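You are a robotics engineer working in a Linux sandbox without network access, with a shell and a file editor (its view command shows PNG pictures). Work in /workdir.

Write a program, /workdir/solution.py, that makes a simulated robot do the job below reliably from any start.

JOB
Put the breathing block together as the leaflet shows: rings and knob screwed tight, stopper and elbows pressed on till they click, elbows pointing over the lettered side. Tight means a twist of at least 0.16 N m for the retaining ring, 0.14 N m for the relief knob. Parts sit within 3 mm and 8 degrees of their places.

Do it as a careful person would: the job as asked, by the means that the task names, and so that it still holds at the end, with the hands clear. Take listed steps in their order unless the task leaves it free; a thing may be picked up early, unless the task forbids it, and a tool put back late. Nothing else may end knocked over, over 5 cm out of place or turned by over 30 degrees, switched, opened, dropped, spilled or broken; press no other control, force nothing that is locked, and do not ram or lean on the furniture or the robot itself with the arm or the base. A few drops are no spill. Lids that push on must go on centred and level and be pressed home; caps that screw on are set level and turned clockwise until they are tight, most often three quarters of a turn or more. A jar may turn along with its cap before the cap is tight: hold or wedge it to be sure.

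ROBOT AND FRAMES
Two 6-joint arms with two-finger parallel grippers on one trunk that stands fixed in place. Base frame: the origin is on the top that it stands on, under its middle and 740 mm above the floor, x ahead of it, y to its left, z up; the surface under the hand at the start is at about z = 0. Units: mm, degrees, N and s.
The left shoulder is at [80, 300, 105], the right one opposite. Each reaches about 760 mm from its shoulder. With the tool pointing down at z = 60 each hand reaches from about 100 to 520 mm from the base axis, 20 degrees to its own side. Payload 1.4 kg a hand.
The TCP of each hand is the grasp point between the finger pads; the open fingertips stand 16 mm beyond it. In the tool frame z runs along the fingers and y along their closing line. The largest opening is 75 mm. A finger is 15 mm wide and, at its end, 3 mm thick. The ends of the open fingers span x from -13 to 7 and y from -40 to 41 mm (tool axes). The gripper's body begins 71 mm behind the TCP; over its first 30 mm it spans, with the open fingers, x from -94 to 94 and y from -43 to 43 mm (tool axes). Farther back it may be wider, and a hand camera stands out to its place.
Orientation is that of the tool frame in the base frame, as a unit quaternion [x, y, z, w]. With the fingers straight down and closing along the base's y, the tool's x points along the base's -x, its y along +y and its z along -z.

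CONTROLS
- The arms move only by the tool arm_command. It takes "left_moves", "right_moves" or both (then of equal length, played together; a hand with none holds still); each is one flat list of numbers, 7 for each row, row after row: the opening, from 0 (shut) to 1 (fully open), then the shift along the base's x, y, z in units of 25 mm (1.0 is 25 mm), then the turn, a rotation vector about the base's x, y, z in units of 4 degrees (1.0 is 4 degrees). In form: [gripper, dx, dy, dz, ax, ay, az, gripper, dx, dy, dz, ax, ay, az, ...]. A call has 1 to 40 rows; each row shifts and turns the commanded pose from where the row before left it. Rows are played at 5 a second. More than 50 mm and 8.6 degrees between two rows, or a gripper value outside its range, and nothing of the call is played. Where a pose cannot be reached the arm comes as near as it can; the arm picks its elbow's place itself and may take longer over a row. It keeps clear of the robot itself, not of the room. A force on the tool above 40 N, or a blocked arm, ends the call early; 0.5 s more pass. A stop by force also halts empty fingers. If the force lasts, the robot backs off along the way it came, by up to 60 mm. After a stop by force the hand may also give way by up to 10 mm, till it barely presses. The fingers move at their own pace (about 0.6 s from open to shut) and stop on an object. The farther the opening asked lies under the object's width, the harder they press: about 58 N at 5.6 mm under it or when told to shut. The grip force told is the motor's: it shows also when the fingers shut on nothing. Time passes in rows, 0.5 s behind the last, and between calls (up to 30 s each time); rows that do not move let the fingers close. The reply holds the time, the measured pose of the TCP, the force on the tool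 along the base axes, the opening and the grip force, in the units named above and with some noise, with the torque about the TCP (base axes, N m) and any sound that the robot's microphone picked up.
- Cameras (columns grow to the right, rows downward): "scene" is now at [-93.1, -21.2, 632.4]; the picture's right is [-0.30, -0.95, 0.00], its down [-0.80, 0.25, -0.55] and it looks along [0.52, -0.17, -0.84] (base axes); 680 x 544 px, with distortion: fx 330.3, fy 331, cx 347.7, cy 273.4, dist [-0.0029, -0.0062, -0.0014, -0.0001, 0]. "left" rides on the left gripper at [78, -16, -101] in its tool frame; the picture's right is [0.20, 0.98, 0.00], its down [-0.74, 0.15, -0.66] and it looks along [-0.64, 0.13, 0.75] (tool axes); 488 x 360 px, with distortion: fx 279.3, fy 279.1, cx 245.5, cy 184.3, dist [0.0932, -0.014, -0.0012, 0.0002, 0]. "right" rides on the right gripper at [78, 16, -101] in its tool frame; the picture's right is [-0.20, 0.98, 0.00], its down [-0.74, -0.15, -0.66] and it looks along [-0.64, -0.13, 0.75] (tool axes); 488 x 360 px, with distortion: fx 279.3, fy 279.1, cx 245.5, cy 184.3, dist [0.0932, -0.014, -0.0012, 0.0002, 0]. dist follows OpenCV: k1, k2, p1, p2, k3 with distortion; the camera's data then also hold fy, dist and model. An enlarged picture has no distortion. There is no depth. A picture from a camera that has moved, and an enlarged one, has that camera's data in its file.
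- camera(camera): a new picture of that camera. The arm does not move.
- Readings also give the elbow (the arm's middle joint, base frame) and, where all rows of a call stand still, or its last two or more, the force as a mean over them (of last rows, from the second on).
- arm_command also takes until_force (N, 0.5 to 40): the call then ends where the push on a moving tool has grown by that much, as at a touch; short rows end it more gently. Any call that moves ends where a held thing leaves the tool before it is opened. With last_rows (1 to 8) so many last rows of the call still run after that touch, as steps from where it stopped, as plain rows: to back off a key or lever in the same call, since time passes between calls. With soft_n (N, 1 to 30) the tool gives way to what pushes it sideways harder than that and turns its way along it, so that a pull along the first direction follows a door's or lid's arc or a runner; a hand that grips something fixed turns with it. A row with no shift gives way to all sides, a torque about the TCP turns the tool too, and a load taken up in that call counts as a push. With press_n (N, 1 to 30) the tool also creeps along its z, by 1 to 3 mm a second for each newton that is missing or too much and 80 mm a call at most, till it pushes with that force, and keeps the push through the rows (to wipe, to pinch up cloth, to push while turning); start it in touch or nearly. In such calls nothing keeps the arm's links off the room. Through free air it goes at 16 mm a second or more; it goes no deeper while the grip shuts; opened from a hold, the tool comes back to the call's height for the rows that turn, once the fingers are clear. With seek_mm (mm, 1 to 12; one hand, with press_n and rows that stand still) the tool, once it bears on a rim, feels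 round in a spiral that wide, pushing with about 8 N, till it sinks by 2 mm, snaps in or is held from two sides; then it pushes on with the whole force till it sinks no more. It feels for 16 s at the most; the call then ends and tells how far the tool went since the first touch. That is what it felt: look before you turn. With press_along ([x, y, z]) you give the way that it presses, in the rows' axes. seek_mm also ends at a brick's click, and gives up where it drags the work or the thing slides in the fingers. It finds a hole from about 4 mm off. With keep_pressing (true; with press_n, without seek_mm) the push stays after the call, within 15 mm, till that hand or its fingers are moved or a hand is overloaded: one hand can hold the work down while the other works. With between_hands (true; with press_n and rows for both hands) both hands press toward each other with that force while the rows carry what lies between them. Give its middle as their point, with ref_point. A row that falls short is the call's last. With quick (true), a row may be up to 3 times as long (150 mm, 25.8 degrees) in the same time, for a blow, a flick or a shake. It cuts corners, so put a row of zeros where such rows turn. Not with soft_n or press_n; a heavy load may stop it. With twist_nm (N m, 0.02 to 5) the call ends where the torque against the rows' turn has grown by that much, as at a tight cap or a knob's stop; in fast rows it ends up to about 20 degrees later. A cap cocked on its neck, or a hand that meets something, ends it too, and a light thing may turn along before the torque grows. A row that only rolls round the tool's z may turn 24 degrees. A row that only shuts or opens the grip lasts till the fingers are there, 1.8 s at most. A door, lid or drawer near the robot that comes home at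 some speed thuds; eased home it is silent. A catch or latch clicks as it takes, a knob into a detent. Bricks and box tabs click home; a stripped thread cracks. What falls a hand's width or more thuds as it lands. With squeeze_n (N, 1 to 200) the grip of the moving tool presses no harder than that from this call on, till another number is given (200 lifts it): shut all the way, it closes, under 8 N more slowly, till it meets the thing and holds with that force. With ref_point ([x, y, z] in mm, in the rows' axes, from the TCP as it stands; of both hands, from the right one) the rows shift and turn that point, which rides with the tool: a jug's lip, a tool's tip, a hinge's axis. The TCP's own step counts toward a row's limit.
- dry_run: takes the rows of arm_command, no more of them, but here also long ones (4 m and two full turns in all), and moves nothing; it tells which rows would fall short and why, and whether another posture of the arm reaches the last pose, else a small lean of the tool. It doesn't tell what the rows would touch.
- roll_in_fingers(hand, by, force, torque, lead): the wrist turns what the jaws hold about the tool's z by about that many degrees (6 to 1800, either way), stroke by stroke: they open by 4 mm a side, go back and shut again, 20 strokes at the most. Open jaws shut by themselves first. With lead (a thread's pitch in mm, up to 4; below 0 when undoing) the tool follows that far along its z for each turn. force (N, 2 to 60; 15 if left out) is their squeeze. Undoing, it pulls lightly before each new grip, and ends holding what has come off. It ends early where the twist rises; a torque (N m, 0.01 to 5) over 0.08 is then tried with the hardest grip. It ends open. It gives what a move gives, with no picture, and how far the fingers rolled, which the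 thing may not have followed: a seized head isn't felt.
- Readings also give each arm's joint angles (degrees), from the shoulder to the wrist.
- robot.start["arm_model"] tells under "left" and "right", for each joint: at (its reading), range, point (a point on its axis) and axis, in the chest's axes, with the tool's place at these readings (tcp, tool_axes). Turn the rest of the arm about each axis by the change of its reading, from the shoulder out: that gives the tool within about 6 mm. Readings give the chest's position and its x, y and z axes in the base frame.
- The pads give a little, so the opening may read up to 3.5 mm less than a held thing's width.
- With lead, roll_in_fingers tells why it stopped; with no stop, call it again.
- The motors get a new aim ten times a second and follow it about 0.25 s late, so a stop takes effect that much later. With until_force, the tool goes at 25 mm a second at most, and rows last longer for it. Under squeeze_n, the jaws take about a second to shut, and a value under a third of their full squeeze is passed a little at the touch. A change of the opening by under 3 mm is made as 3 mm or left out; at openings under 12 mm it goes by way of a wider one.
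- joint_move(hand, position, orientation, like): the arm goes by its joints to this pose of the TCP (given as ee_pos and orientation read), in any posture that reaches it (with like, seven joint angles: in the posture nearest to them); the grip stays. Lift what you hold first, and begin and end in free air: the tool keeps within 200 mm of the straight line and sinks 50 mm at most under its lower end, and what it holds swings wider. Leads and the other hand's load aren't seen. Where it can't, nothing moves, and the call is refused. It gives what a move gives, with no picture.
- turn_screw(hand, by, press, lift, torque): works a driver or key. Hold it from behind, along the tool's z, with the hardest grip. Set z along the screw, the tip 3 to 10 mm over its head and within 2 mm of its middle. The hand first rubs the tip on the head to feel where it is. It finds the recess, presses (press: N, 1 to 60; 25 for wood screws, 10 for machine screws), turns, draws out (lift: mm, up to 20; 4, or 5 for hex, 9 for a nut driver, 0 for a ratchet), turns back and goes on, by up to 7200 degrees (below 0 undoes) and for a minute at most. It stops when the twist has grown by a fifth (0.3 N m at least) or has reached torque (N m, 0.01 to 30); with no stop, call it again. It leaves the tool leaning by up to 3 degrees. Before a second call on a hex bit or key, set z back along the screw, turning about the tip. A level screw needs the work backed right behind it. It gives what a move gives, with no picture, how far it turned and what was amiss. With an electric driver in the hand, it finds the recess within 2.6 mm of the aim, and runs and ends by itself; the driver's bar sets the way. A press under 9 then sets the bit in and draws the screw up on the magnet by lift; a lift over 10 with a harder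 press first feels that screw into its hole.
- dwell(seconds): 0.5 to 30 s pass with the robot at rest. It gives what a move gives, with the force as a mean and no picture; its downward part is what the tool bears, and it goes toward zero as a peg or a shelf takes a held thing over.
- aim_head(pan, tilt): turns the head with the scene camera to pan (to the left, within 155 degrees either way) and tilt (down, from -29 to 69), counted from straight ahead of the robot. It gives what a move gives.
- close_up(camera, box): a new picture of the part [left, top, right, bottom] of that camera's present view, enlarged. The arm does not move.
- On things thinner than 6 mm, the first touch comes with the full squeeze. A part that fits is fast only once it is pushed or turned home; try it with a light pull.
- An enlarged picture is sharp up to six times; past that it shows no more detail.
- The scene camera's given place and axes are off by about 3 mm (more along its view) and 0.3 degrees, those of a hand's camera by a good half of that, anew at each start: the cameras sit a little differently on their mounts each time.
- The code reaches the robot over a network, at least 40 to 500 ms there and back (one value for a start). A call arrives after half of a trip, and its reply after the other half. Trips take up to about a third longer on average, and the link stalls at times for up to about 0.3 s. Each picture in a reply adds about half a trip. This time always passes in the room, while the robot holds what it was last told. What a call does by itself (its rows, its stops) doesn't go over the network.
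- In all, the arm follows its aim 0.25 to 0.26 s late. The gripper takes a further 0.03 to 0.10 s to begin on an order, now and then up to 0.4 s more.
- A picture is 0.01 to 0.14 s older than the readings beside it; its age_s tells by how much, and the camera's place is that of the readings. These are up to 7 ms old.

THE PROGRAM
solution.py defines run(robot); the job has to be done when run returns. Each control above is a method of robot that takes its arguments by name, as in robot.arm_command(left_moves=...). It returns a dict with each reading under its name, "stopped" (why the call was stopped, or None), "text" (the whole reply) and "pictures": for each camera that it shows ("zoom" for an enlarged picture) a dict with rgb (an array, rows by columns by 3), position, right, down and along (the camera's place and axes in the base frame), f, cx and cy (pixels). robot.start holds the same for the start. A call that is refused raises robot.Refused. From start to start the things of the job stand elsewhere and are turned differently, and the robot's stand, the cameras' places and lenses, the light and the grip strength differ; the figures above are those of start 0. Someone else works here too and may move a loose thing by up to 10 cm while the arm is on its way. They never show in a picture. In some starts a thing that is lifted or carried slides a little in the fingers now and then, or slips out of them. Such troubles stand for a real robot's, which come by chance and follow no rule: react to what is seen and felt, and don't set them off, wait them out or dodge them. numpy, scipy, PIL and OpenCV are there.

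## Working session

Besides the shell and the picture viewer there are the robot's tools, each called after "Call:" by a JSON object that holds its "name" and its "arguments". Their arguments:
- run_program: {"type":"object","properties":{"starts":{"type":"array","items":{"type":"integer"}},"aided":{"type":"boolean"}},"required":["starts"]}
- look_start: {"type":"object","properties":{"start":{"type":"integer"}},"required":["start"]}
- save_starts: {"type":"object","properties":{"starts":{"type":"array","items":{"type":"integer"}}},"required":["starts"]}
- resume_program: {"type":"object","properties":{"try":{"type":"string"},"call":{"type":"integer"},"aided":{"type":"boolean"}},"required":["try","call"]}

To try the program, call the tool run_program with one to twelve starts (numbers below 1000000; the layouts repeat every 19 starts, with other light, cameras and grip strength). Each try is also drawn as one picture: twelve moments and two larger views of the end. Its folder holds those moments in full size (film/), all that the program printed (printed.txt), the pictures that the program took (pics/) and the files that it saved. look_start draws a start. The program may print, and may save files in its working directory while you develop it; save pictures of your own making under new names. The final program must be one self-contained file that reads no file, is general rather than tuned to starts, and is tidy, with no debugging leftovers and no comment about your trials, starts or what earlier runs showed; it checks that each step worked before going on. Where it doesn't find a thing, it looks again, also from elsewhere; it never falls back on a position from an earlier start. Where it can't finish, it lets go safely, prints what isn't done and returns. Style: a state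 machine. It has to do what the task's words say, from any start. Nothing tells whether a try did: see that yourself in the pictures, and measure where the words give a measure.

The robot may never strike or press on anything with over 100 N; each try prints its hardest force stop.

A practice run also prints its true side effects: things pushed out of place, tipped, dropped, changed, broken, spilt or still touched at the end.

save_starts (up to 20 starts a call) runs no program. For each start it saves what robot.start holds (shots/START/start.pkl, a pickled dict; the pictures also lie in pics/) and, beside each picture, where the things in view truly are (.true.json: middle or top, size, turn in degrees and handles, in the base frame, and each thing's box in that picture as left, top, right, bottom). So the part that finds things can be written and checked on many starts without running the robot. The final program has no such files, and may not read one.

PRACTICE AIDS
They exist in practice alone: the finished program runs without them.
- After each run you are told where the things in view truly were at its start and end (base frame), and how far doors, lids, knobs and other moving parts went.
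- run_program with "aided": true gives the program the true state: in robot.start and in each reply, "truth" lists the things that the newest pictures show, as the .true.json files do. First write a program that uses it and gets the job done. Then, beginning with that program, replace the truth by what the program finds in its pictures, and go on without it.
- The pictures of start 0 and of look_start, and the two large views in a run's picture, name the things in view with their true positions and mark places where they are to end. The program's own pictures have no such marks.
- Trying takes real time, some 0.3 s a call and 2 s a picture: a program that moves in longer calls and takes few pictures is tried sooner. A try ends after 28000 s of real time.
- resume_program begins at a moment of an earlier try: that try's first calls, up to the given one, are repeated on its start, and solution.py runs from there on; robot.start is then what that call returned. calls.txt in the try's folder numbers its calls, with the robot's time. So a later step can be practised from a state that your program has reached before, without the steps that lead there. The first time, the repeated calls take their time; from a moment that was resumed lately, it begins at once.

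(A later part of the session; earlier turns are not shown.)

View /workdir/tmp/m.png

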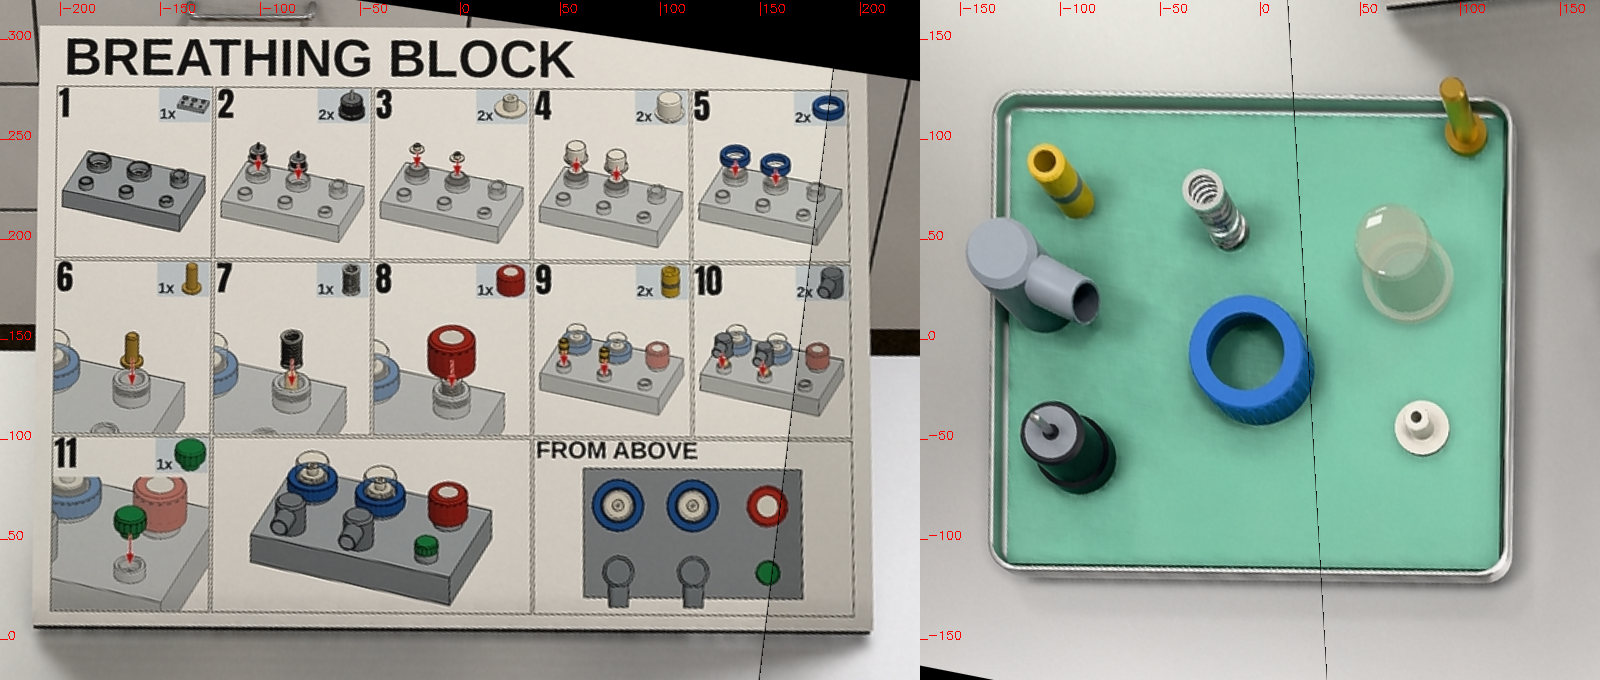

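```bash
cd /workdir && ls -la . src dev && cat build.sh && wc -l src/*.py dev/*.py && cat src/a_geometry.py src/b_shapes.py
```

```text
.:
total 44
drwxr-xr-x  9 agent agent 4096 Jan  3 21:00 .
drwxr-xr-x 22 root  root  4096 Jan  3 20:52 ..
-rwxr-xr-x  1 agent agent   52 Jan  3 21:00 build.sh
drwxr-xr-x  3 agent agent 4096 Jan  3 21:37 dev
drwxr-xr-x  2 agent agent 4096 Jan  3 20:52 pics
drwxr-xr-x 27 agent agent 4096 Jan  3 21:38 runs
drwxr-xr-x 21 agent agent 4096 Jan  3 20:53 shots
-rw-r--r--  1 agent agent 1077 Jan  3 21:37 solution.py
drwxr-xr-x  2 agent agent 4096 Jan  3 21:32 src
drwxr-xr-x  3 agent agent 4096 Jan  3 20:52 start0
drwxr-xr-x  2 agent agent 4096 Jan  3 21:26 tmp

dev:
total 84
drwxr-xr-x 3 agent agent  4096 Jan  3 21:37 .
drwxr-xr-x 9 agent agent  4096 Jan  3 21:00 ..
drwxr-xr-x 2 agent agent  4096 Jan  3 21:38 __pycache__
-rw-r--r-- 1 agent agent 34026 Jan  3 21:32 core.py
-rw-r--r-- 1 agent agent  1825 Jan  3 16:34 ex.py
-rw-r--r-- 1 agent agent  8482 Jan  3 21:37 exp1.py
-rw-r--r-- 1 agent agent  1408 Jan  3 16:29 kin.py
-rw-r--r-- 1 agent agent   801 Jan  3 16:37 mont.py
-rw-r--r-- 1 agent agent   675 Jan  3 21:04 tools.py
-rw-r--r-- 1 agent agent  4869 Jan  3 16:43 vis.py

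src:
total 52
drwxr-xr-x 2 agent agent 4096 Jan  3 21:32 .
drwxr-xr-x 9 agent agent 4096 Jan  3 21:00 ..
-rw-r--r-- 1 agent agent 2804 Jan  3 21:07 a_geometry.py
-rw-r--r-- 1 agent agent 5491 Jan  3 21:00 b_shapes.py
-rw-r--r-- 1 agent agent 8743 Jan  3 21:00 c_vision.py
-rw-r--r-- 1 agent agent 3688 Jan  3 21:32 d_parts.py
-rw-r--r-- 1 agent agent 9262 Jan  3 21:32 e_arm.py
-rw-r--r-- 1 agent agent 4038 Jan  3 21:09 f_bench.py
#!/bin/bash
cd /workdir; cat src/*.py > dev/core.py
   81 src/a_geometry.py
  126 src/b_shapes.py
  158 src/c_vision.py
   72 src/d_parts.py
  179 src/e_arm.py
   87 src/f_bench.py
  703 dev/core.py
   37 dev/ex.py
  121 dev/exp1.py
   32 dev/kin.py
   14 dev/mont.py
   13 dev/tools.py
   86 dev/vis.py
 1709 total
"""Put the breathing block together as its leaflet shows.

The scene camera finds the block and the loose parts. The hand cameras calibrate the arms on the
block, guide each grasp, and measure the held part against its port before it goes in. All seeing
is done by fitting the known outlines of the things to the edges in a picture.
Units are mm, degrees, N and N m. Poses are 4 x 4 matrices.
"""
from dataclasses import dataclass, field

import cv2
import numpy as np
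from numpy.linalg import inv, norm
from scipy.optimize import least_squares
from scipy.spatial.transform import Rotation


# ---------------------------------------------------------------------------------- poses

X, Y, Z = np.eye(3)


def pose(place=(0, 0, 0), turn=(0, 0, 0)):
    """Pose, or stack of poses, from a place and a rotation vector."""
    place, turn = np.broadcast_arrays(np.asarray(place, float), np.asarray(turn, float))
    shape = place.shape[:-1]
    result = np.zeros(shape + (4, 4))
    result[..., :3, :3] = Rotation.from_rotvec(np.radians(turn).reshape(-1, 3)).as_matrix().reshape(shape + (3, 3))
    result[..., :3, 3] = place
    result[..., 3, 3] = 1
    return result


def about(axis, degrees):
    return pose(turn=np.multiply.outer(degrees, axis))


def along(axis, distance):
    return pose(np.multiply.outer(distance, axis))


def apply(frame, points):
    """Points given in a frame, or in each of a stack of frames, as seen from outside it."""
    points = np.asarray(points, float)
    if points.ndim == 1:
        return frame[..., :3, :3] @ points + frame[..., :3, 3]
    return points @ frame[..., :3, :3].swapaxes(-1, -2) + frame[..., None, :3, 3]


def change(old, new):
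    """Shift and rotation vector, in the outer axes, that lead from one pose to another."""
    turn = new[..., :3, :3] @ old[..., :3, :3].swapaxes(-1, -2)
    turn = Rotation.from_matrix(turn.reshape(-1, 3, 3)).as_rotvec(degrees=True).reshape(turn.shape[:-1])
    return np.concatenate([new[..., :3, 3] - old[..., :3, 3], turn], -1)


def changed(old, step, pivot=(0, 0, 0)):
    """A pose shifted and turned, in the outer axes, about a point of its own."""
    centre = apply(old, pivot)
    return pose(centre + step[..., :3], step[..., 3:]) @ pose(-centre) @ old


def yaw_of(frame):
    return np.degrees(np.arctan2(frame[1, 0] - frame[0, 1], frame[0, 0] + frame[1, 1]))


def lean_of(frame):
    return np.degrees(np.arccos(np.clip(frame[2, 2], -1, 1)))


def bearing(vector):
    return np.degrees(np.arctan2(vector[..., 1], vector[..., 0]))


def wrapped(degrees):
    return (degrees + 180) % 360 - 180


def aligning(a, b):
    """The shortest rotation that takes direction a to direction b."""
    axis = np.cross(a, b)
    return about(axis / (norm(axis) + 1e-12), np.degrees(np.arctan2(norm(axis), a @ b)))


# ---------------------------------------------------------------------------------- shapes

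class Turned:
    """A solid of revolution. Its profile runs up the outside, as (radius, height) corners."""

    def __init__(self, profile, place=pose(), unseen=(), clear=False):
        self.profile = np.array(profile, float)
        self.place, self.clear = place, clear
        self.circles = [c for i, c in enumerate(self.profile) if c[0] > 0 and i not in unseen]
        self.radius, self.top = self.profile.max(0)
        self.foot = self.profile[:, 1].min()

    def edges(self, eye, step):
        """Points and tangents of the circles and of the side outlines."""
        eye = apply(inv(self.place), eye)
        points, tangents = [], []
        for radius, height in self.circles:
            a = np.linspace(0, 2 * np.pi, max(6, int(2 * np.pi * radius / step)), endpoint=False) + height
            points.append(np.c_[radius * np.cos(a), radius * np.sin(a), height + 0 * a])
            tangents.append(np.c_[-np.sin(a), np.cos(a), 0 * a])
        for (radius, low), (_, high) in zip(self.profile, self.profile[1:]):
            if high - low > 4 and radius < norm(eye[:2]):
                heights = np.linspace(low + 1, high - 1, max(2, int((high - low) / step)))
                for side in (-1, 1):
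                    a = np.arctan2(eye[1], eye[0]) + side * np.arccos(radius / norm(eye[:2]))
                    points.append(np.outer(heights, Z) + [radius * np.cos(a), radius * np.sin(a), 0])
                    tangents.append(np.tile(Z, (len(heights), 1)))
        return apply(self.place, np.vstack(points)), np.vstack(tangents) @ self.place[:3, :3].T

    def hides(self, points, eye):
        hidden = np.zeros(len(points), bool)
        if self.clear:
            return hidden
        back = inv(self.place)
        points = apply(back, points)
        rays = apply(back, eye) - points
        rays /= norm(rays, axis=1, keepdims=True)
        middle = Z * (self.top + self.foot) / 2
        near = norm(np.cross(middle - points, rays), axis=1) < np.hypot(self.radius, self.top - middle[2])
        p, d = points[near], rays[near]
        (r0, z0), (dr, dz) = self.profile[:-1].T, np.diff(self.profile, axis=0).T
        dz = np.where(abs(dz) < 1e-3, 1e-3, dz)
        u, v = r0 + dr / dz * (p[:, 2:] - z0), dr / dz * d[:, 2:]
        a = (d[:, :2] ** 2).sum(1, keepdims=True) - v * v + 1e-12
        b = (p[:, :2] * d[:, :2]).sum(1, keepdims=True) - u * v
        square = b * b - a * ((p[:, :2] ** 2).sum(1, keepdims=True) - u * u)
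        for side in (-1, 1):
            way = (side * np.sqrt(abs(square)) - b) / a
            share = (p[:, 2:] + way * d[:, 2:] - z0) / dz
            hidden[near] |= ((square > 0) & (way > 0.35) & (share >= 0) & (share <= 1)).any(1)
        return hidden


class Lines:
    """Straight edges, given as pairs of end points."""

    def __init__(self, ends):
        self.ends = np.array(ends, float)

    def edges(self, eye, step):
        points, tangents = [], []
        for a, b in self.ends:
            shares = np.linspace(0.08, 0.92, max(2, int(norm(b - a) / step)))
            points.append(a + np.outer(shares, b - a))
            tangents.append(np.tile((b - a) / norm(b - a), (len(shares), 1)))
        return np.vstack(points), np.vstack(tangents)

    def hides(self, points, eye):
        return np.zeros(len(points), bool)


class Shape:
    """Several pieces in one frame."""

    def __init__(self, *pieces):
        self.pieces = pieces

    def edges(self, eye, step):
        points, tangents = map(np.vstack, zip(*(piece.edges(eye, step) for piece in self.pieces)))
        shown = ~self.hides(points, eye)
        return points[shown], tangents[shown]

    def hides(self, points, eye):
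        return np.any([piece.hides(points, eye) for piece in self.pieces], axis=0)


class Placed:
    """A shape at a pose."""

    def __init__(self, shape, place):
        self.shape, self.place = shape, place

    def edges(self, eye, step):
        points, tangents = self.shape.edges(apply(inv(self.place), eye), step)
        return apply(self.place, points), tangents @ self.place[:3, :3].T

    def hides(self, points, eye):
        back = inv(self.place)
        return self.shape.hides(apply(back, points), apply(back, eye))


class Fingers(Lines):
    """Both fingers at one opening, in the tool frame."""
    CORNERS = np.array([(8.36, 21.0, -50.06), (8.15, 6.32, -14.47), (7.93, 1.64, 12.61), (7.2, -0.78, 12.56),
                        (-2.62, -0.91, 12.35), (-15.03, -0.88, -1.37), (-41.88, 0.91, -31.27)])

    def __init__(self, opening):
        self.half = opening / 2
        corners = self.CORNERS + Y * self.half
        super().__init__([(a * side, b * side) for side in (X + Y + Z, X - Y + Z)
                          for a, b in zip(corners, corners[1:])])

    def hides(self, points, eye):
        rays = eye - points
        way = (8 - points[:, 0]) / rays[:, 0]
        _, y, z = (points + way[:, None] * rays).T
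        thickness = np.interp(z, (-50, -14, 13), (22, 7.3, 2.7))
        hidden = (way > 0) & (z < 13.5) & (abs(y) > self.half - 1.5) & (abs(y) < self.half + thickness)
        hidden |= (way > 0) & (z < -56)
        for side in (-1, 1):
            way = (side * (self.half - 1.5) - points[:, 1]) / (rays[:, 1] + 1e-9)
            x, _, z = (points + way[:, None] * rays).T
            hidden |= (way > 0) & (x < 8) & (z < 14) & (z < 17 + 1.1 * x)
        return hidden
```

```bash
cd /workdir && cat src/c_vision.py src/d_parts.py
```

```text
# ---------------------------------------------------------------------------------- seeing

@dataclass
class Fit:
    """A fitted pose. The score is the share of the outline that lies on edges of the picture."""
    place: np.ndarray
    score: float = 0.0
    spread: np.ndarray = None


class Lens:
    """Projection of one picture."""

    def __init__(self, picture, place=None):
        self.size = np.array(picture["rgb"].shape[1::-1])
        self.focal = np.array([picture["f"], picture.get("fy", picture["f"])])
        self.centre = np.array([picture["cx"], picture["cy"]])
        self.distortion = picture.get("dist", np.zeros(5))
        if place is None:
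            axes = np.array([picture["right"], picture["down"], picture["along"]]).T
            place = pose(picture["position"], Rotation.from_matrix(axes).as_rotvec(degrees=True))
        self.place, self.eye = place, place[:3, 3]

    def depth(self, points):
        return (points - self.eye) @ self.place[:3, 2]

    def pixels(self, points):
        local = (points - self.eye) @ self.place[:3, :3]
        x, y = np.moveaxis(np.clip(local[..., :2] / np.maximum(local[..., 2:], 1e-3), -2, 2), -1, 0)
        k1, k2, p1, p2, k3 = self.distortion
        r = x * x + y * y
        k = 1 + r * (k1 + r * (k2 + r * k3)) + 2 * p1 * y + 2 * p2 * x
        return np.stack([x * k + p2 * r, y * k + p1 * r], -1) * self.focal + self.centre

    def shows(self, pixels, border=3):
        return ((pixels > border) & (pixels < self.size - 1 - border)).all(-1)

    def box_round(self, point, radius):
        """The part of the picture, enlarged six times at most, that holds a ball."""
        half = np.clip(radius * self.focal[1] / max(self.depth(point), 1) / self.size[1], 1 / 12, 1 / 2) * self.size
        middle = np.clip(self.pixels(point), half, self.size - half)
        return np.r_[middle - half, middle + half].tolist()


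class View(Lens):
    """A picture with its edges. Covers are the shapes that may stand before what is sought."""
    BINS = 8

    def __init__(self, picture, place=None, covers=()):
        super().__init__(picture, place)
        self.covers = list(covers)
        self.image = cv2.GaussianBlur(picture["rgb"].astype(np.float32), (0, 0), 0.8)
        self.dx, self.dy = cv2.Scharr(self.image, -1, 1, 0) / 32, cv2.Scharr(self.image, -1, 0, 1) / 32
        self.slope = np.sqrt((self.dx ** 2 + self.dy ** 2).mean(-1))
        self.grain = float(np.clip(np.quantile(self.slope[::3, ::3], 0.4), 0.3, 1.5))
        self.maps = None

    def sample(self, layer, pixels):
        flat = pixels.astype(np.float32).reshape(len(pixels), -1, 2)
        return cv2.remap(layer, flat, None, cv2.INTER_CUBIC).reshape(pixels.shape[:-1] + layer.shape[2:])

    def outline(self, shape, place, step):
        """Visible edge points of a shape, with their pixels and their normals in the picture."""
        points, tangents = Placed(shape, place).edges(self.eye, step)
        shown = self.shows(self.pixels(points))
        for cover in self.covers:
            shown[shown] = ~cover.hides(points[shown], self.eye)
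        points, tangents = points[shown], tangents[shown]
        pixels = self.pixels(points)
        run = self.pixels(points + 0.05 * tangents) - pixels
        return points, pixels, run[:, ::-1] * (1, -1) / (norm(run, axis=1, keepdims=True) + 1e-12)

    def direction_maps(self):
        """For each direction, a blurred map of the edges that run that way."""
        if self.maps is None:
            strength = np.maximum(self.slope - 1.5 * self.grain, 0)
            strength /= strength + 4 * self.grain
            angle = np.arctan2(2 * (self.dx * self.dy).sum(-1), (self.dx ** 2 - self.dy ** 2).sum(-1))
            self.maps = [cv2.GaussianBlur(strength * (np.maximum(np.cos(angle - a), 0) ** 2 - 0.25), (0, 0), 1.3)
                         for a in np.linspace(0, 2 * np.pi, self.BINS, endpoint=False, dtype=np.float32)]
        return self.maps

    def shift_scores(self, pixels, normals, reach):
        """How well an outline matches at each shift of up to so many pixels."""
        maps = self.direction_maps()
        bins = np.round(bearing(normals) / 180 * self.BINS).astype(int) % self.BINS
        scores = np.zeros((2 * reach + 1, 2 * reach + 1), np.float32)
        for (x, y), k in zip((np.round(pixels).astype(int) - reach).tolist(), bins):
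            patch = maps[k][max(y, 0):y + 2 * reach + 1, max(x, 0):x + 2 * reach + 1]
            top, left = max(-y, 0), max(-x, 0)
            scores[top:top + patch.shape[0], left:left + patch.shape[1]] += patch
        return scores / max(len(pixels), 1)

    def crossings(self, pixels, normals, reach, count):
        """Offsets and weights of the strongest edges met along each normal."""
        ways = np.arange(-reach - 1, reach + 1.01, 0.5)
        probes = pixels[:, None] + normals[:, None] * ways[:, None]
        dx, dy = self.sample(self.dx, probes), self.sample(self.dy, probes)
        nx, ny = normals.T.astype(np.float32)[:, :, None, None]
        across = np.sqrt(((dx * nx + dy * ny) ** 2).mean(-1))
        aslant = np.sqrt(((dy * nx - dx * ny) ** 2).mean(-1))
        a, b, c = across[:, :-2], across[:, 1:-1], across[:, 2:]
        strength = np.maximum(b - 1.5 * aslant[:, 1:-1] - self.grain, 0)
        weights = np.where((b > a) & (b >= c), strength / (strength + 3 * self.grain), 0)
        offsets = ways[1:-1] + 0.25 * (a - c) / np.minimum(a - 2 * b + c, -1e-6)
        best = np.argsort(-weights, 1)[:, :count]
        return np.take_along_axis(offsets, best, 1).astype(np.float32), np.take_along_axis(weights, best, 1)

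    def rates(self, points, pivot):
        """Pixels that each point moves for a unit of shift, and of turn about the pivot."""
        arms = np.radians(points - pivot)
        moves = np.stack([axis + 0 * arms for axis in (X, Y, Z)] + [np.cross(axis, arms) for axis in (X, Y, Z)], 1)
        return (self.pixels(points[:, None] + 0.01 * moves) - self.pixels(points)[:, None]) / 0.01

    def locate(self, shape, guess, doubt, middle, step, peaks=2):
        """Fit a shape near a guessed pose. Doubt gives the guess's likely error in shift and turn."""
        doubt = np.maximum(np.array(doubt, float), 1e-3)
        points, pixels, normals = self.outline(shape, guess, step)
        if len(points) < 20:
            return Fit(guess)
        prior = np.diag(doubt ** -2)
        rate = self.rates(points, apply(guess, middle)).mean(0)
        spread = inv(prior + rate @ rate.T / 2)
        reach = int(np.clip(3 * norm(rate * doubt[:, None], axis=0).max(), 3, 120))
        scores = self.shift_scores(pixels, normals, reach)
        tops = np.argwhere((scores == cv2.dilate(scores, np.ones((11, 11)))) & (scores >= 0.6 * scores.max()))
        tops = sorted(tops, key=lambda top: -scores[tuple(top)])[:peaks]
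        scatter = np.random.default_rng(0).normal(size=(40, 6)) @ np.linalg.cholesky(spread).T
        scatter[0] = 0
        fits = [Fit(guess)]
        for top in tops:
            fit = Fit(changed(guess, spread @ rate @ (top[::-1] - reach) / 2, middle))
            for trials, span, blur in ((scatter, 14, 3.0), (0.3 * scatter[:10], 5, 1.5), (scatter[:1], 3, 0.8)):
                fit = self.refine(shape, fit.place, guess, prior, middle, step, trials, span, blur)
            fits.append(fit)
        return max(fits, key=lambda fit: fit.score)

    def refine(self, shape, place, guess, prior, middle, step, trials, span, blur):
        """Draw the outline onto the nearest edges from several trial poses and keep the best."""
        points, pixels, normals = self.outline(shape, place, step)
        if len(points) < 20:
            return Fit(place)
        offsets, weights = self.crossings(pixels, normals, span, 2 + span // 4)
        slopes = np.einsum("nij,nj->ni", self.rates(points, apply(place, middle)), normals)
        drift = change(guess @ pose(middle), place @ pose(middle))
        trust = 300 / max(len(points), 150)
        for width in np.geomspace(blur, max(blur / 2.5, 0.7), 8):
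            misses = offsets - (trials @ slopes.T).astype(np.float32)[..., None]
            pulls = weights * np.exp(misses ** 2 * np.float32(-0.5 / width ** 2))
            nearest = pulls.argmax(-1)[..., None]
            miss, pull = (np.take_along_axis(a, nearest, -1)[..., 0] for a in (misses, pulls))
            stiffness = trust * (pull[:, None] * slopes.T) @ slopes + prior
            force = trust * (pull * miss) @ slopes - (drift + trials) @ prior
            trials = trials + np.linalg.solve(stiffness, force[..., None])[..., 0]
        best = pull.sum(1).argmax()
        return Fit(changed(place, trials[best], middle), float(pull[best].mean()), inv(stiffness[best]))


# ---------------------------------------------------------------------------------- the kit

def port(x, y, outer, bore, top, floor):
    return Turned([(outer, 40), (outer, top - 0.9), (outer - 0.9, top), (bore + 1.2, top), (bore, top - 1.2),
                   (bore, 40), (floor, 40.25), (0, 40.25)], pose((x, y, 0)), unseen=(5,))


PORTS = {
    "INSP valve": port(-82, 30, 23.1, 18.9, 56, 11.9),
    "EXP valve": port(0, 30, 23.1, 18.9, 56, 11.9),
    "relief": port(82, 30, 17.1, 10.95, 62, 6.85),
    "INSP": port(-82, -42, 13.5, 9.5, 54, 5.9),
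    "EXP": port(0, -42, 13.5, 9.5, 54, 5.9),
    "oxygen": port(82, -42, 13.0, 8.5, 50, 5.9),
}
BLOCK = Shape(*PORTS.values())
BLOCK_HALF, BLOCK_TOP = (120, 70), 40
TRAY_HALF, TRAY_FLOOR, TRAY_TOP = (130, 120), 8, 14
LEAFLET_HALF, LEAFLET_TOP = 210, np.array([0, 134, 265])       # its frame is at the middle of its lower edge
VALVES, HOSES = ("INSP valve", "EXP valve"), ("INSP", "EXP")


@dataclass(eq=False)
class Kind:
    """A kind of part. Its frame is at the middle of its foot, with z up as it is mounted."""
    name: str
    shape: Shape
    ports: tuple
    width: float        # where it is gripped
    hold: float         # height on the part that the fingertips reach down to
    entry: float        # height of its foot over the table where it first meets its port
    rest: float         # height of its foot when it is home
    joint: str = "loose"

    def __post_init__(self):
        self.body = self.shape.pieces[0]
        self.height, self.radius = self.body.top, self.body.radius
        self.middle = Z * self.height / 2
        self.size = np.hypot(self.radius, self.height / 2)


SEAT = Kind("valve seat", Shape(Turned(
    [(0, 0), (18.5, 0.1), (18.5, 7), (15.7, 7), (15.7, 24.1), (14.5, 25.3), (12.6, 25.3), (4, 25.3), (2.3, 25.3),
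     (2.3, 38.8), (0.9, 41), (0, 41)])), VALVES, 31.4, 16, 56, 40.2)
DISC = Kind("valve disc", Shape(Turned(
    [(2.8, 0), (13.5, 0), (13.5, 1.9), (5.75, 1.9), (5.75, 12), (2.8, 12), (2.8, 0)], unseen=(6,))),
    VALVES, 11.5, 3.8, 81, 65.5)
DOME = Kind("valve dome", Shape(Turned(
    [(17, 0), (18.4, 0.6), (18.4, 6), (22.5, 6), (22.5, 9), (18.5, 9), (18.5, 34.6), (17, 37), (0, 37),
     (0, 34.5), (16.3, 34.5), (16.3, 0)], unseen=(1, 2, 11), clear=True)), VALVES, 37, 20, 66, 50)
RING = Kind("retaining ring", Shape(Turned(
    [(24.2, 0), (27.6, 0), (27.6, 15.2), (26.85, 16), (18.9, 16), (18.9, 13), (24.2, 13), (24.2, 0)],
    unseen=(7,))), VALVES, 55.5, 5, 74, 46, "screw")
POPPET = Kind("relief poppet", Shape(Turned(
    [(0, 0), (10.55, 0), (10.55, 3), (6.2, 3), (6.2, 30.5), (4.75, 32), (0, 32)])), ("relief",), 12.4, 20, 62, 40.2)
SPRING = Kind("relief spring", Shape(Turned(
    [(6.9, 0), (10, 0), (10, 1.9), (10, 28.1), (10, 30), (6.9, 30), (6.9, 28.1), (6.9, 0)], unseen=(7,))),
    ("relief",), 20, 18, 72, 43.2)
KNOB = Kind("relief knob", Shape(Turned(
    [(0, 0), (21.65, 0), (21.65, 29.4), (19.27, 32), (11.9, 32), (0, 32)])), ("relief",), 43.5, 14, 64, 46, "screw")
SENSOR = Kind("flow sensor", Shape(Turned(
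    [(5.5, 0), (7.9, 0), (9, 1.1), (9, 11.8), (9, 16), (9, 26.9), (7.9, 28), (5.5, 28), (5.5, 0)], unseen=(8,))),
    HOSES, 18, 15, 54, 40.2)
SPOUT = Turned([(11, 13), (11, 39), (9, 39), (9, 13)], pose((0, 0, 24), (90, 0, 0)), unseen=(0, 3))
ELBOW = Kind("hose elbow", Shape(Turned(
    [(0, 0), (17, 0), (17, 35), (14, 38), (0, 38)]), SPOUT), HOSES, 34, 18, 68, 42, "press")
STOPPER = Kind("port stopper", Shape(Turned(
    [(0, 0), (7.35, 0), (7.35, 9.4), (12.6, 9.4), (12.6, 19.55), (11.15, 21), (0, 21)])),
    ("oxygen",), 25.5, 11, 50, 40.6, "press")
KINDS = (SEAT, DISC, DOME, RING, POPPET, SPRING, KNOB, SENSOR, ELBOW, STOPPER)
```

```bash
cd /workdir && cat src/e_arm.py src/f_bench.py
```

```text
# ---------------------------------------------------------------------------------- the arms

LIMITS = np.array([(-145, 145), (-80, 110), (22, 165), (-82, 82), (-75, 75), (-113, 113)], float)
WRIST, TIP = np.array([(-44, 0, -166.3), (0, 0, 14.5)])         # in the tool frame
UPPER_ARM, FOREARM, PALM, CROOK = 264, 252.3, 74, 13.75
FRICTION = np.array([0.15, 0.15, 0.15, 0.45, 0.5, 0.55])         # degrees by which a moving joint trails
ROW_UNITS = np.array([25, 25, 25, 4, 4, 4])
FULL_OPENING = 75


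def slant(degrees):
    return np.multiply.outer(np.sin(np.radians(degrees)), X) + np.multiply.outer(np.cos(np.radians(degrees)), Z)


def forward(joints):
    """Tool pose over the arm's foot for these joint angles."""
    swing, shoulder, elbow, nod, sway, roll = np.moveaxis(joints, -1, 0)
    pitch = shoulder + elbow + nod
    wrist = (20, 0, 105.1) + UPPER_ARM * slant(shoulder) + FOREARM * slant(shoulder + elbow - CROOK) + PALM * slant(pitch)
    return about(Z, swing) @ pose(wrist) @ about(Y, pitch) @ about(X, sway) @ about(Z, roll) @ pose(-WRIST)


def inverse(tool):
    """Joint angles for a tool pose over the arm's foot. Out of reach, the elbow lies beyond its limit."""
    wrist = apply(tool, WRIST)
    swing = bearing(wrist)
    local = about(Z, -swing) @ tool
    pitch = np.degrees(np.arctan2(local[..., 0, 2], local[..., 2, 2])) % 360
    span = apply(local, WRIST) - (20, 0, 105.1) - PALM * slant(pitch)
    length = norm(span, axis=-1)
    lift, bend = np.degrees(np.arccos(np.clip([
        (UPPER_ARM ** 2 + length ** 2 - FOREARM ** 2) / (2 * UPPER_ARM * length),
        (length ** 2 - UPPER_ARM ** 2 - FOREARM ** 2) / (2 * UPPER_ARM * FOREARM)], -1, 1)))
    shoulder, elbow = bearing(span[..., ::-2]) - lift, bend + CROOK
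    sway = -np.degrees(np.arcsin(np.clip(local[..., 1, 2], -1, 1)))
    return np.stack([swing, shoulder, elbow, pitch - shoulder - elbow, sway, bearing(local[..., 1, 1::-1])], -1)


def leeway(joints):
    """Degrees left to the nearest joint limit."""
    return np.minimum(joints - LIMITS[:, 0], LIMITS[:, 1] - joints).min(-1)


def hand(yaw, tilt):
    """Tool orientation with a level closing line, whose fingers lean from straight down toward a bearing."""
    return about(Z, yaw) @ about(Y, 180 - np.asarray(tilt, float))


class Arm:
    """One arm. It keeps a model of where the tool truly is for given readings, and moves by that model."""
    # Likely errors: joint zeros, sag of three joints, backlash of the swing, pose of the foot, pose of the tool.
    DOUBT = np.r_[[2.0] * 6, [0.7] * 3, 0.1, [4.0] * 3, 0.6, 0.6, 0.1, [1.5] * 3, [0.3] * 3]

    def __init__(self, robot, side):
        self.robot, self.side = robot, side
        self.outward = 1 if side == "left" else -1
        self.signs = np.array([-self.outward, 1, 1, 1, -self.outward, -self.outward])
        self.foot = pose(np.multiply(robot.start["arm_model"][side]["point"][0], (1, 1, 0)))
        self.errors, self.lag, self.backlash = np.zeros(len(self.DOUBT)), np.zeros(6), 0.0
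        self.joints, self.opening = np.zeros(6), FULL_OPENING
        self.read(robot.start)
        self.aim, self.wanted, self.ways = self.joints, self.joints, np.zeros(6)
        self.picture = robot.start["pictures"][side]
        self.mount = inv(self.tool) @ Lens(self.picture).place

    def read(self, reply):
        """Take in a reply. The rounded joint angles and the noisy tool pose are merged."""
        angles = (np.delete(reply[self.side + "_joint angles"], 2) - (0, 0, 0, 0, 90, 0)) * self.signs
        turn = Rotation.from_quat(reply[self.side + "_orientation"]).as_rotvec(degrees=True)
        noise = np.array([0.12, 0.12, 0.12, 0.06, 0.06, 0.06])
        miss = change(self.foot @ forward(angles), pose(reply[self.side + "_ee_pos"], turn)) / noise
        rates = self.rates(angles) / noise
        angles += np.linalg.solve(rates @ rates.T + np.eye(6) / 0.035 ** 2, rates @ miss)
        self.backlash = np.clip(self.backlash + (angles[0] - self.joints[0]) / 0.15, -1, 1)
        self.joints, self.reply = angles, reply
        self.width = reply[self.side + "_grip_width"]
        self.force, self.moment = np.array(reply[self.side + "_ft_force"]), np.array(reply[self.side + "_moment"])

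    @staticmethod
    def rates(joints):
        """Shift and turn of the tool for a degree of each joint, one row for each."""
        return change(forward(joints), forward(joints + 0.01 * np.eye(6))) / 0.01

    @staticmethod
    def bends(joints, errors):
        upper, fore, palm = np.moveaxis(np.sin(np.radians(joints[..., 1:4].cumsum(-1) - (0, CROOK, 0))), -1, 0)
        bends = errors[:6] + 0 * joints
        bends[..., 1:4] += errors[6:9] * np.stack([1.4 * upper + fore + 0.3 * palm, fore + 0.3 * palm, palm], -1)
        return bends

    def tool_at(self, joints, errors=None, backlash=0.0):
        errors = self.errors if errors is None else errors
        true = joints + self.bends(joints, errors)
        true[..., 0] -= (0.1 + errors[9]) * backlash
        return self.foot @ pose(errors[10:13], errors[13:16]) @ forward(true) @ pose(errors[16:19], errors[19:])

    def joints_for(self, tool):
        errors = self.errors
        true = inverse(inv(self.foot @ pose(errors[10:13], errors[13:16])) @ tool @ inv(pose(errors[16:19], errors[19:])))
        return true - self.bends(true - self.bends(true, errors), errors)

    @property
    def tool(self):
        return self.tool_at(self.joints, backlash=self.backlash)

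    def calibrate(self, sightings):
        """Fit the errors to sightings, each of readings, backlash and the tool pose that was seen."""
        joints, backlash, seen = map(np.array, zip(*sightings))

        def misses(errors):
            miss = change(self.tool_at(joints, errors, backlash), seen) / (0.3, 0.3, 0.3, 0.15, 0.15, 0.15)
            return np.r_[miss.ravel(), errors / self.DOUBT]

        self.errors = least_squares(misses, self.errors, loss="soft_l1", f_scale=2.5).x

    def play(self, aims, **options):
        """Send joint aims as rows, and tell why they were stopped, if they were."""
        for first in range(0, len(aims), 40):
            tools = forward(np.vstack([self.aim, aims[first:first + 40]]))
            rows = np.insert(change(tools[:-1], tools[1:]) / ROW_UNITS, 0, self.opening / FULL_OPENING, 1)
            self.read(self.robot.arm_command(**{self.side + "_moves": rows.ravel().tolist()}, **options))
            self.aim = aims[first:first + 40][-1]
            if self.reply["stopped"]:
                self.aim, self.wanted, self.ways = self.joints + self.lag, self.joints, np.zeros(6)
                return self.reply["stopped"]
        return None

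    def follow(self, path, free=True, **options):
        """Go through joint angles, leading each joint by its friction. Moves in free air teach the lasting lag."""
        aims, start = [], self.wanted
        for joints in path:
            self.ways = np.clip(self.ways + (joints - self.wanted) / FRICTION, -1, 1)
            self.wanted = joints
            aims.append(joints + self.lag + FRICTION * self.ways)
        stopped = self.play(np.array(aims + aims[-1:]), **options)
        if free and not stopped:
            miss, rates = self.wanted - self.joints_for(self.tool), self.rates(self.joints)[:, :3]
            wrist = 0.3 * miss[3:] * (abs(self.wanted - start)[3:] > 3)
            rest = np.linalg.solve(rates[:3].T, np.clip(0.6 * miss @ rates, -3, 3) - wrist @ rates[3:])
            self.lag += np.r_[rest, wrist]
        return stopped

    @property
    def goal(self):
        return self.tool_at(self.wanted)

    def move(self, goal, pace=12, **options):
        """Go straight to a tool pose, at so many mm a row."""
        step = change(self.goal, goal)
        rows = int(max(norm(step[:3]) / pace, norm(step[3:]) / 6)) + 1
        way = changed(self.goal, np.outer(np.arange(1, rows + 1) / rows, step))
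        return self.follow(self.joints_for(way), **options)

    def grip(self, opening, squeeze=200):
        self.opening = min(opening, FULL_OPENING)
        self.play(np.array([self.aim] * 2), squeeze_n=squeeze)

    def look(self, covers=(), point=None, radius=None):
        """A picture of the hand's camera, enlarged round a point if one is given."""
        place = self.tool @ self.mount
        if point is None:
            picture = self.robot.camera(camera=self.side)["pictures"][self.side]
        else:
            box = Lens(self.picture, place).box_round(point, radius)
            picture = self.robot.close_up(camera=self.side, box=box)["pictures"]["zoom"]
        return View(picture, place, [Placed(Fingers(self.width), self.tool), *covers])


def sweep(stations):
    """Rows of joint angles that pass through stations and ease off at both ends."""
    fine = np.vstack([np.linspace(a, b, 30) for a, b in zip(stations, stations[1:])])
    tools = forward(fine)
    steps = change(tools[:-1], tools[1:])
    rows = np.r_[0, np.maximum(norm(steps[:, :3], axis=1) / 42, norm(steps[:, 3:], axis=1) / 7).cumsum()]
    count = int(rows[-1]) + 3
    paces = np.minimum(np.minimum(np.arange(count), np.arange(count)[::-1]) + 1, 3)
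    return np.array([np.interp(paces.cumsum() / paces.sum() * rows[-1], rows, angle) for angle in fine.T]).T


# ---------------------------------------------------------------------------------- the bench

@dataclass(eq=False)
class Part:
    kind: Kind
    place: np.ndarray
    port: str = None    # set once it is mounted

    @property
    def middle(self):
        return apply(self.place, self.kind.middle)

    def posts(self):
        """Upright cylinders that enclose the part, each as x, y, top and radius."""
        kind = self.kind
        bulge = kind.radius * np.sin(np.radians(lean_of(self.place)))
        posts = [np.r_[apply(self.place, Z * height) + Z * bulge, kind.radius] for height in (3, kind.height)]
        if kind is ELBOW:
            posts.append(np.r_[apply(self.place @ SPOUT.place, Z * 30) + Z * SPOUT.radius, 14])
        return posts


def box_distance(frame, points, half):
    """Level distance of points from a rectangle, negative inside it."""
    beyond = abs(apply(inv(frame), points)[..., :2]) - half
    return norm(np.maximum(beyond, 0), axis=-1) + np.minimum(beyond.max(-1), 0)


def gripper_points(opening):
    """Points on the outside of the gripper, in the tool frame."""
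    points = [(x, opening / 2 + y, z) for x, z in ((7.2, 12.6), (0, 14.5), (-7, 16.5)) for y in (0, 3)]
    for z, far, thickness in ((6, -12, 4), (-1, -15, 5), (-8, -21, 6), (-15, -28, 8), (-23, -35, 11),
                              (-31, -42, 14), (-44, -67, 20), (-58, -94, 30)):
        points += [(x, opening / 2 + y, z) for x in np.linspace(8, far, 4) for y in (0, thickness)]
    points += [(x, y, z) for x in (-94, -44, 12) for y in (-43, 0, 43) for z in (-62, -120, -180)]
    points += [(x, y, z) for x in (40, 63, 94) for y in (-32, 0, 32) for z in (-84, -118)]
    return np.array(points)


class Bench:
    """Where things are, as last seen."""

    def __init__(self, feet):
        self.feet = feet
        self.block = self.leaflet = None
        self.trays, self.parts = [], []

    def ground(self, point):
        return max([TRAY_FLOOR * (box_distance(tray, point, TRAY_HALF) < 0) for tray in self.trays], default=0)

    def seat_of(self, kind, port):
        return self.block @ PORTS[port].place @ along(Z, kind.rest)

    def set_block(self, block):
        self.block = block
        for part in self.parts:
            if part.port:
                part.place = self.seat_of(part.kind, part.port)

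    def covers(self, without=None):
        return [Placed(part.kind.shape, part.place) for part in self.parts if part is not without]

    def distance(self, points, without=None):
        """Distance of points from the nearest thing."""
        shape, points = points.shape[:-1], points.reshape(-1, 3)
        height = points[:, 2]
        gaps = [height, np.maximum(box_distance(self.block, points, BLOCK_HALF), height - BLOCK_TOP)]
        for tray in self.trays:
            outside = box_distance(tray, points, TRAY_HALF)
            gaps += [np.maximum(outside, height - TRAY_FLOOR), np.maximum(abs(outside + 2) - 2, height - TRAY_TOP)]
        if self.leaflet is not None:
            x, y, _ = apply(inv(self.leaflet), points).T
            gaps.append(np.max([abs(x) - LEAFLET_HALF, height - LEAFLET_TOP[2], y - 200,
                                (height * LEAFLET_TOP[1] - y * LEAFLET_TOP[2]) / norm(LEAFLET_TOP)], axis=0))
        posts = [np.r_[foot[:2, 3], 400, 55] for foot in self.feet]
        posts += [np.r_[apply(self.block @ port.place, Z * port.top), port.radius] for port in PORTS.values()]
        posts += [post for part in self.parts if part is not without for post in part.posts()]
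        for x, y, top, radius in posts:
            gaps.append(np.maximum(np.hypot(points[:, 0] - x, points[:, 1] - y) - radius, height - top))
        return np.min(gaps, axis=0).reshape(shape)

    def clearance(self, tools, points, without=None):
        """Room left round points of the tool at each pose. Far from the fingertips, more room is needed."""
        spare = 0.06 * norm(points - TIP, axis=1)
        return (self.distance(apply(tools, points), without) - spare).min(-1)
```

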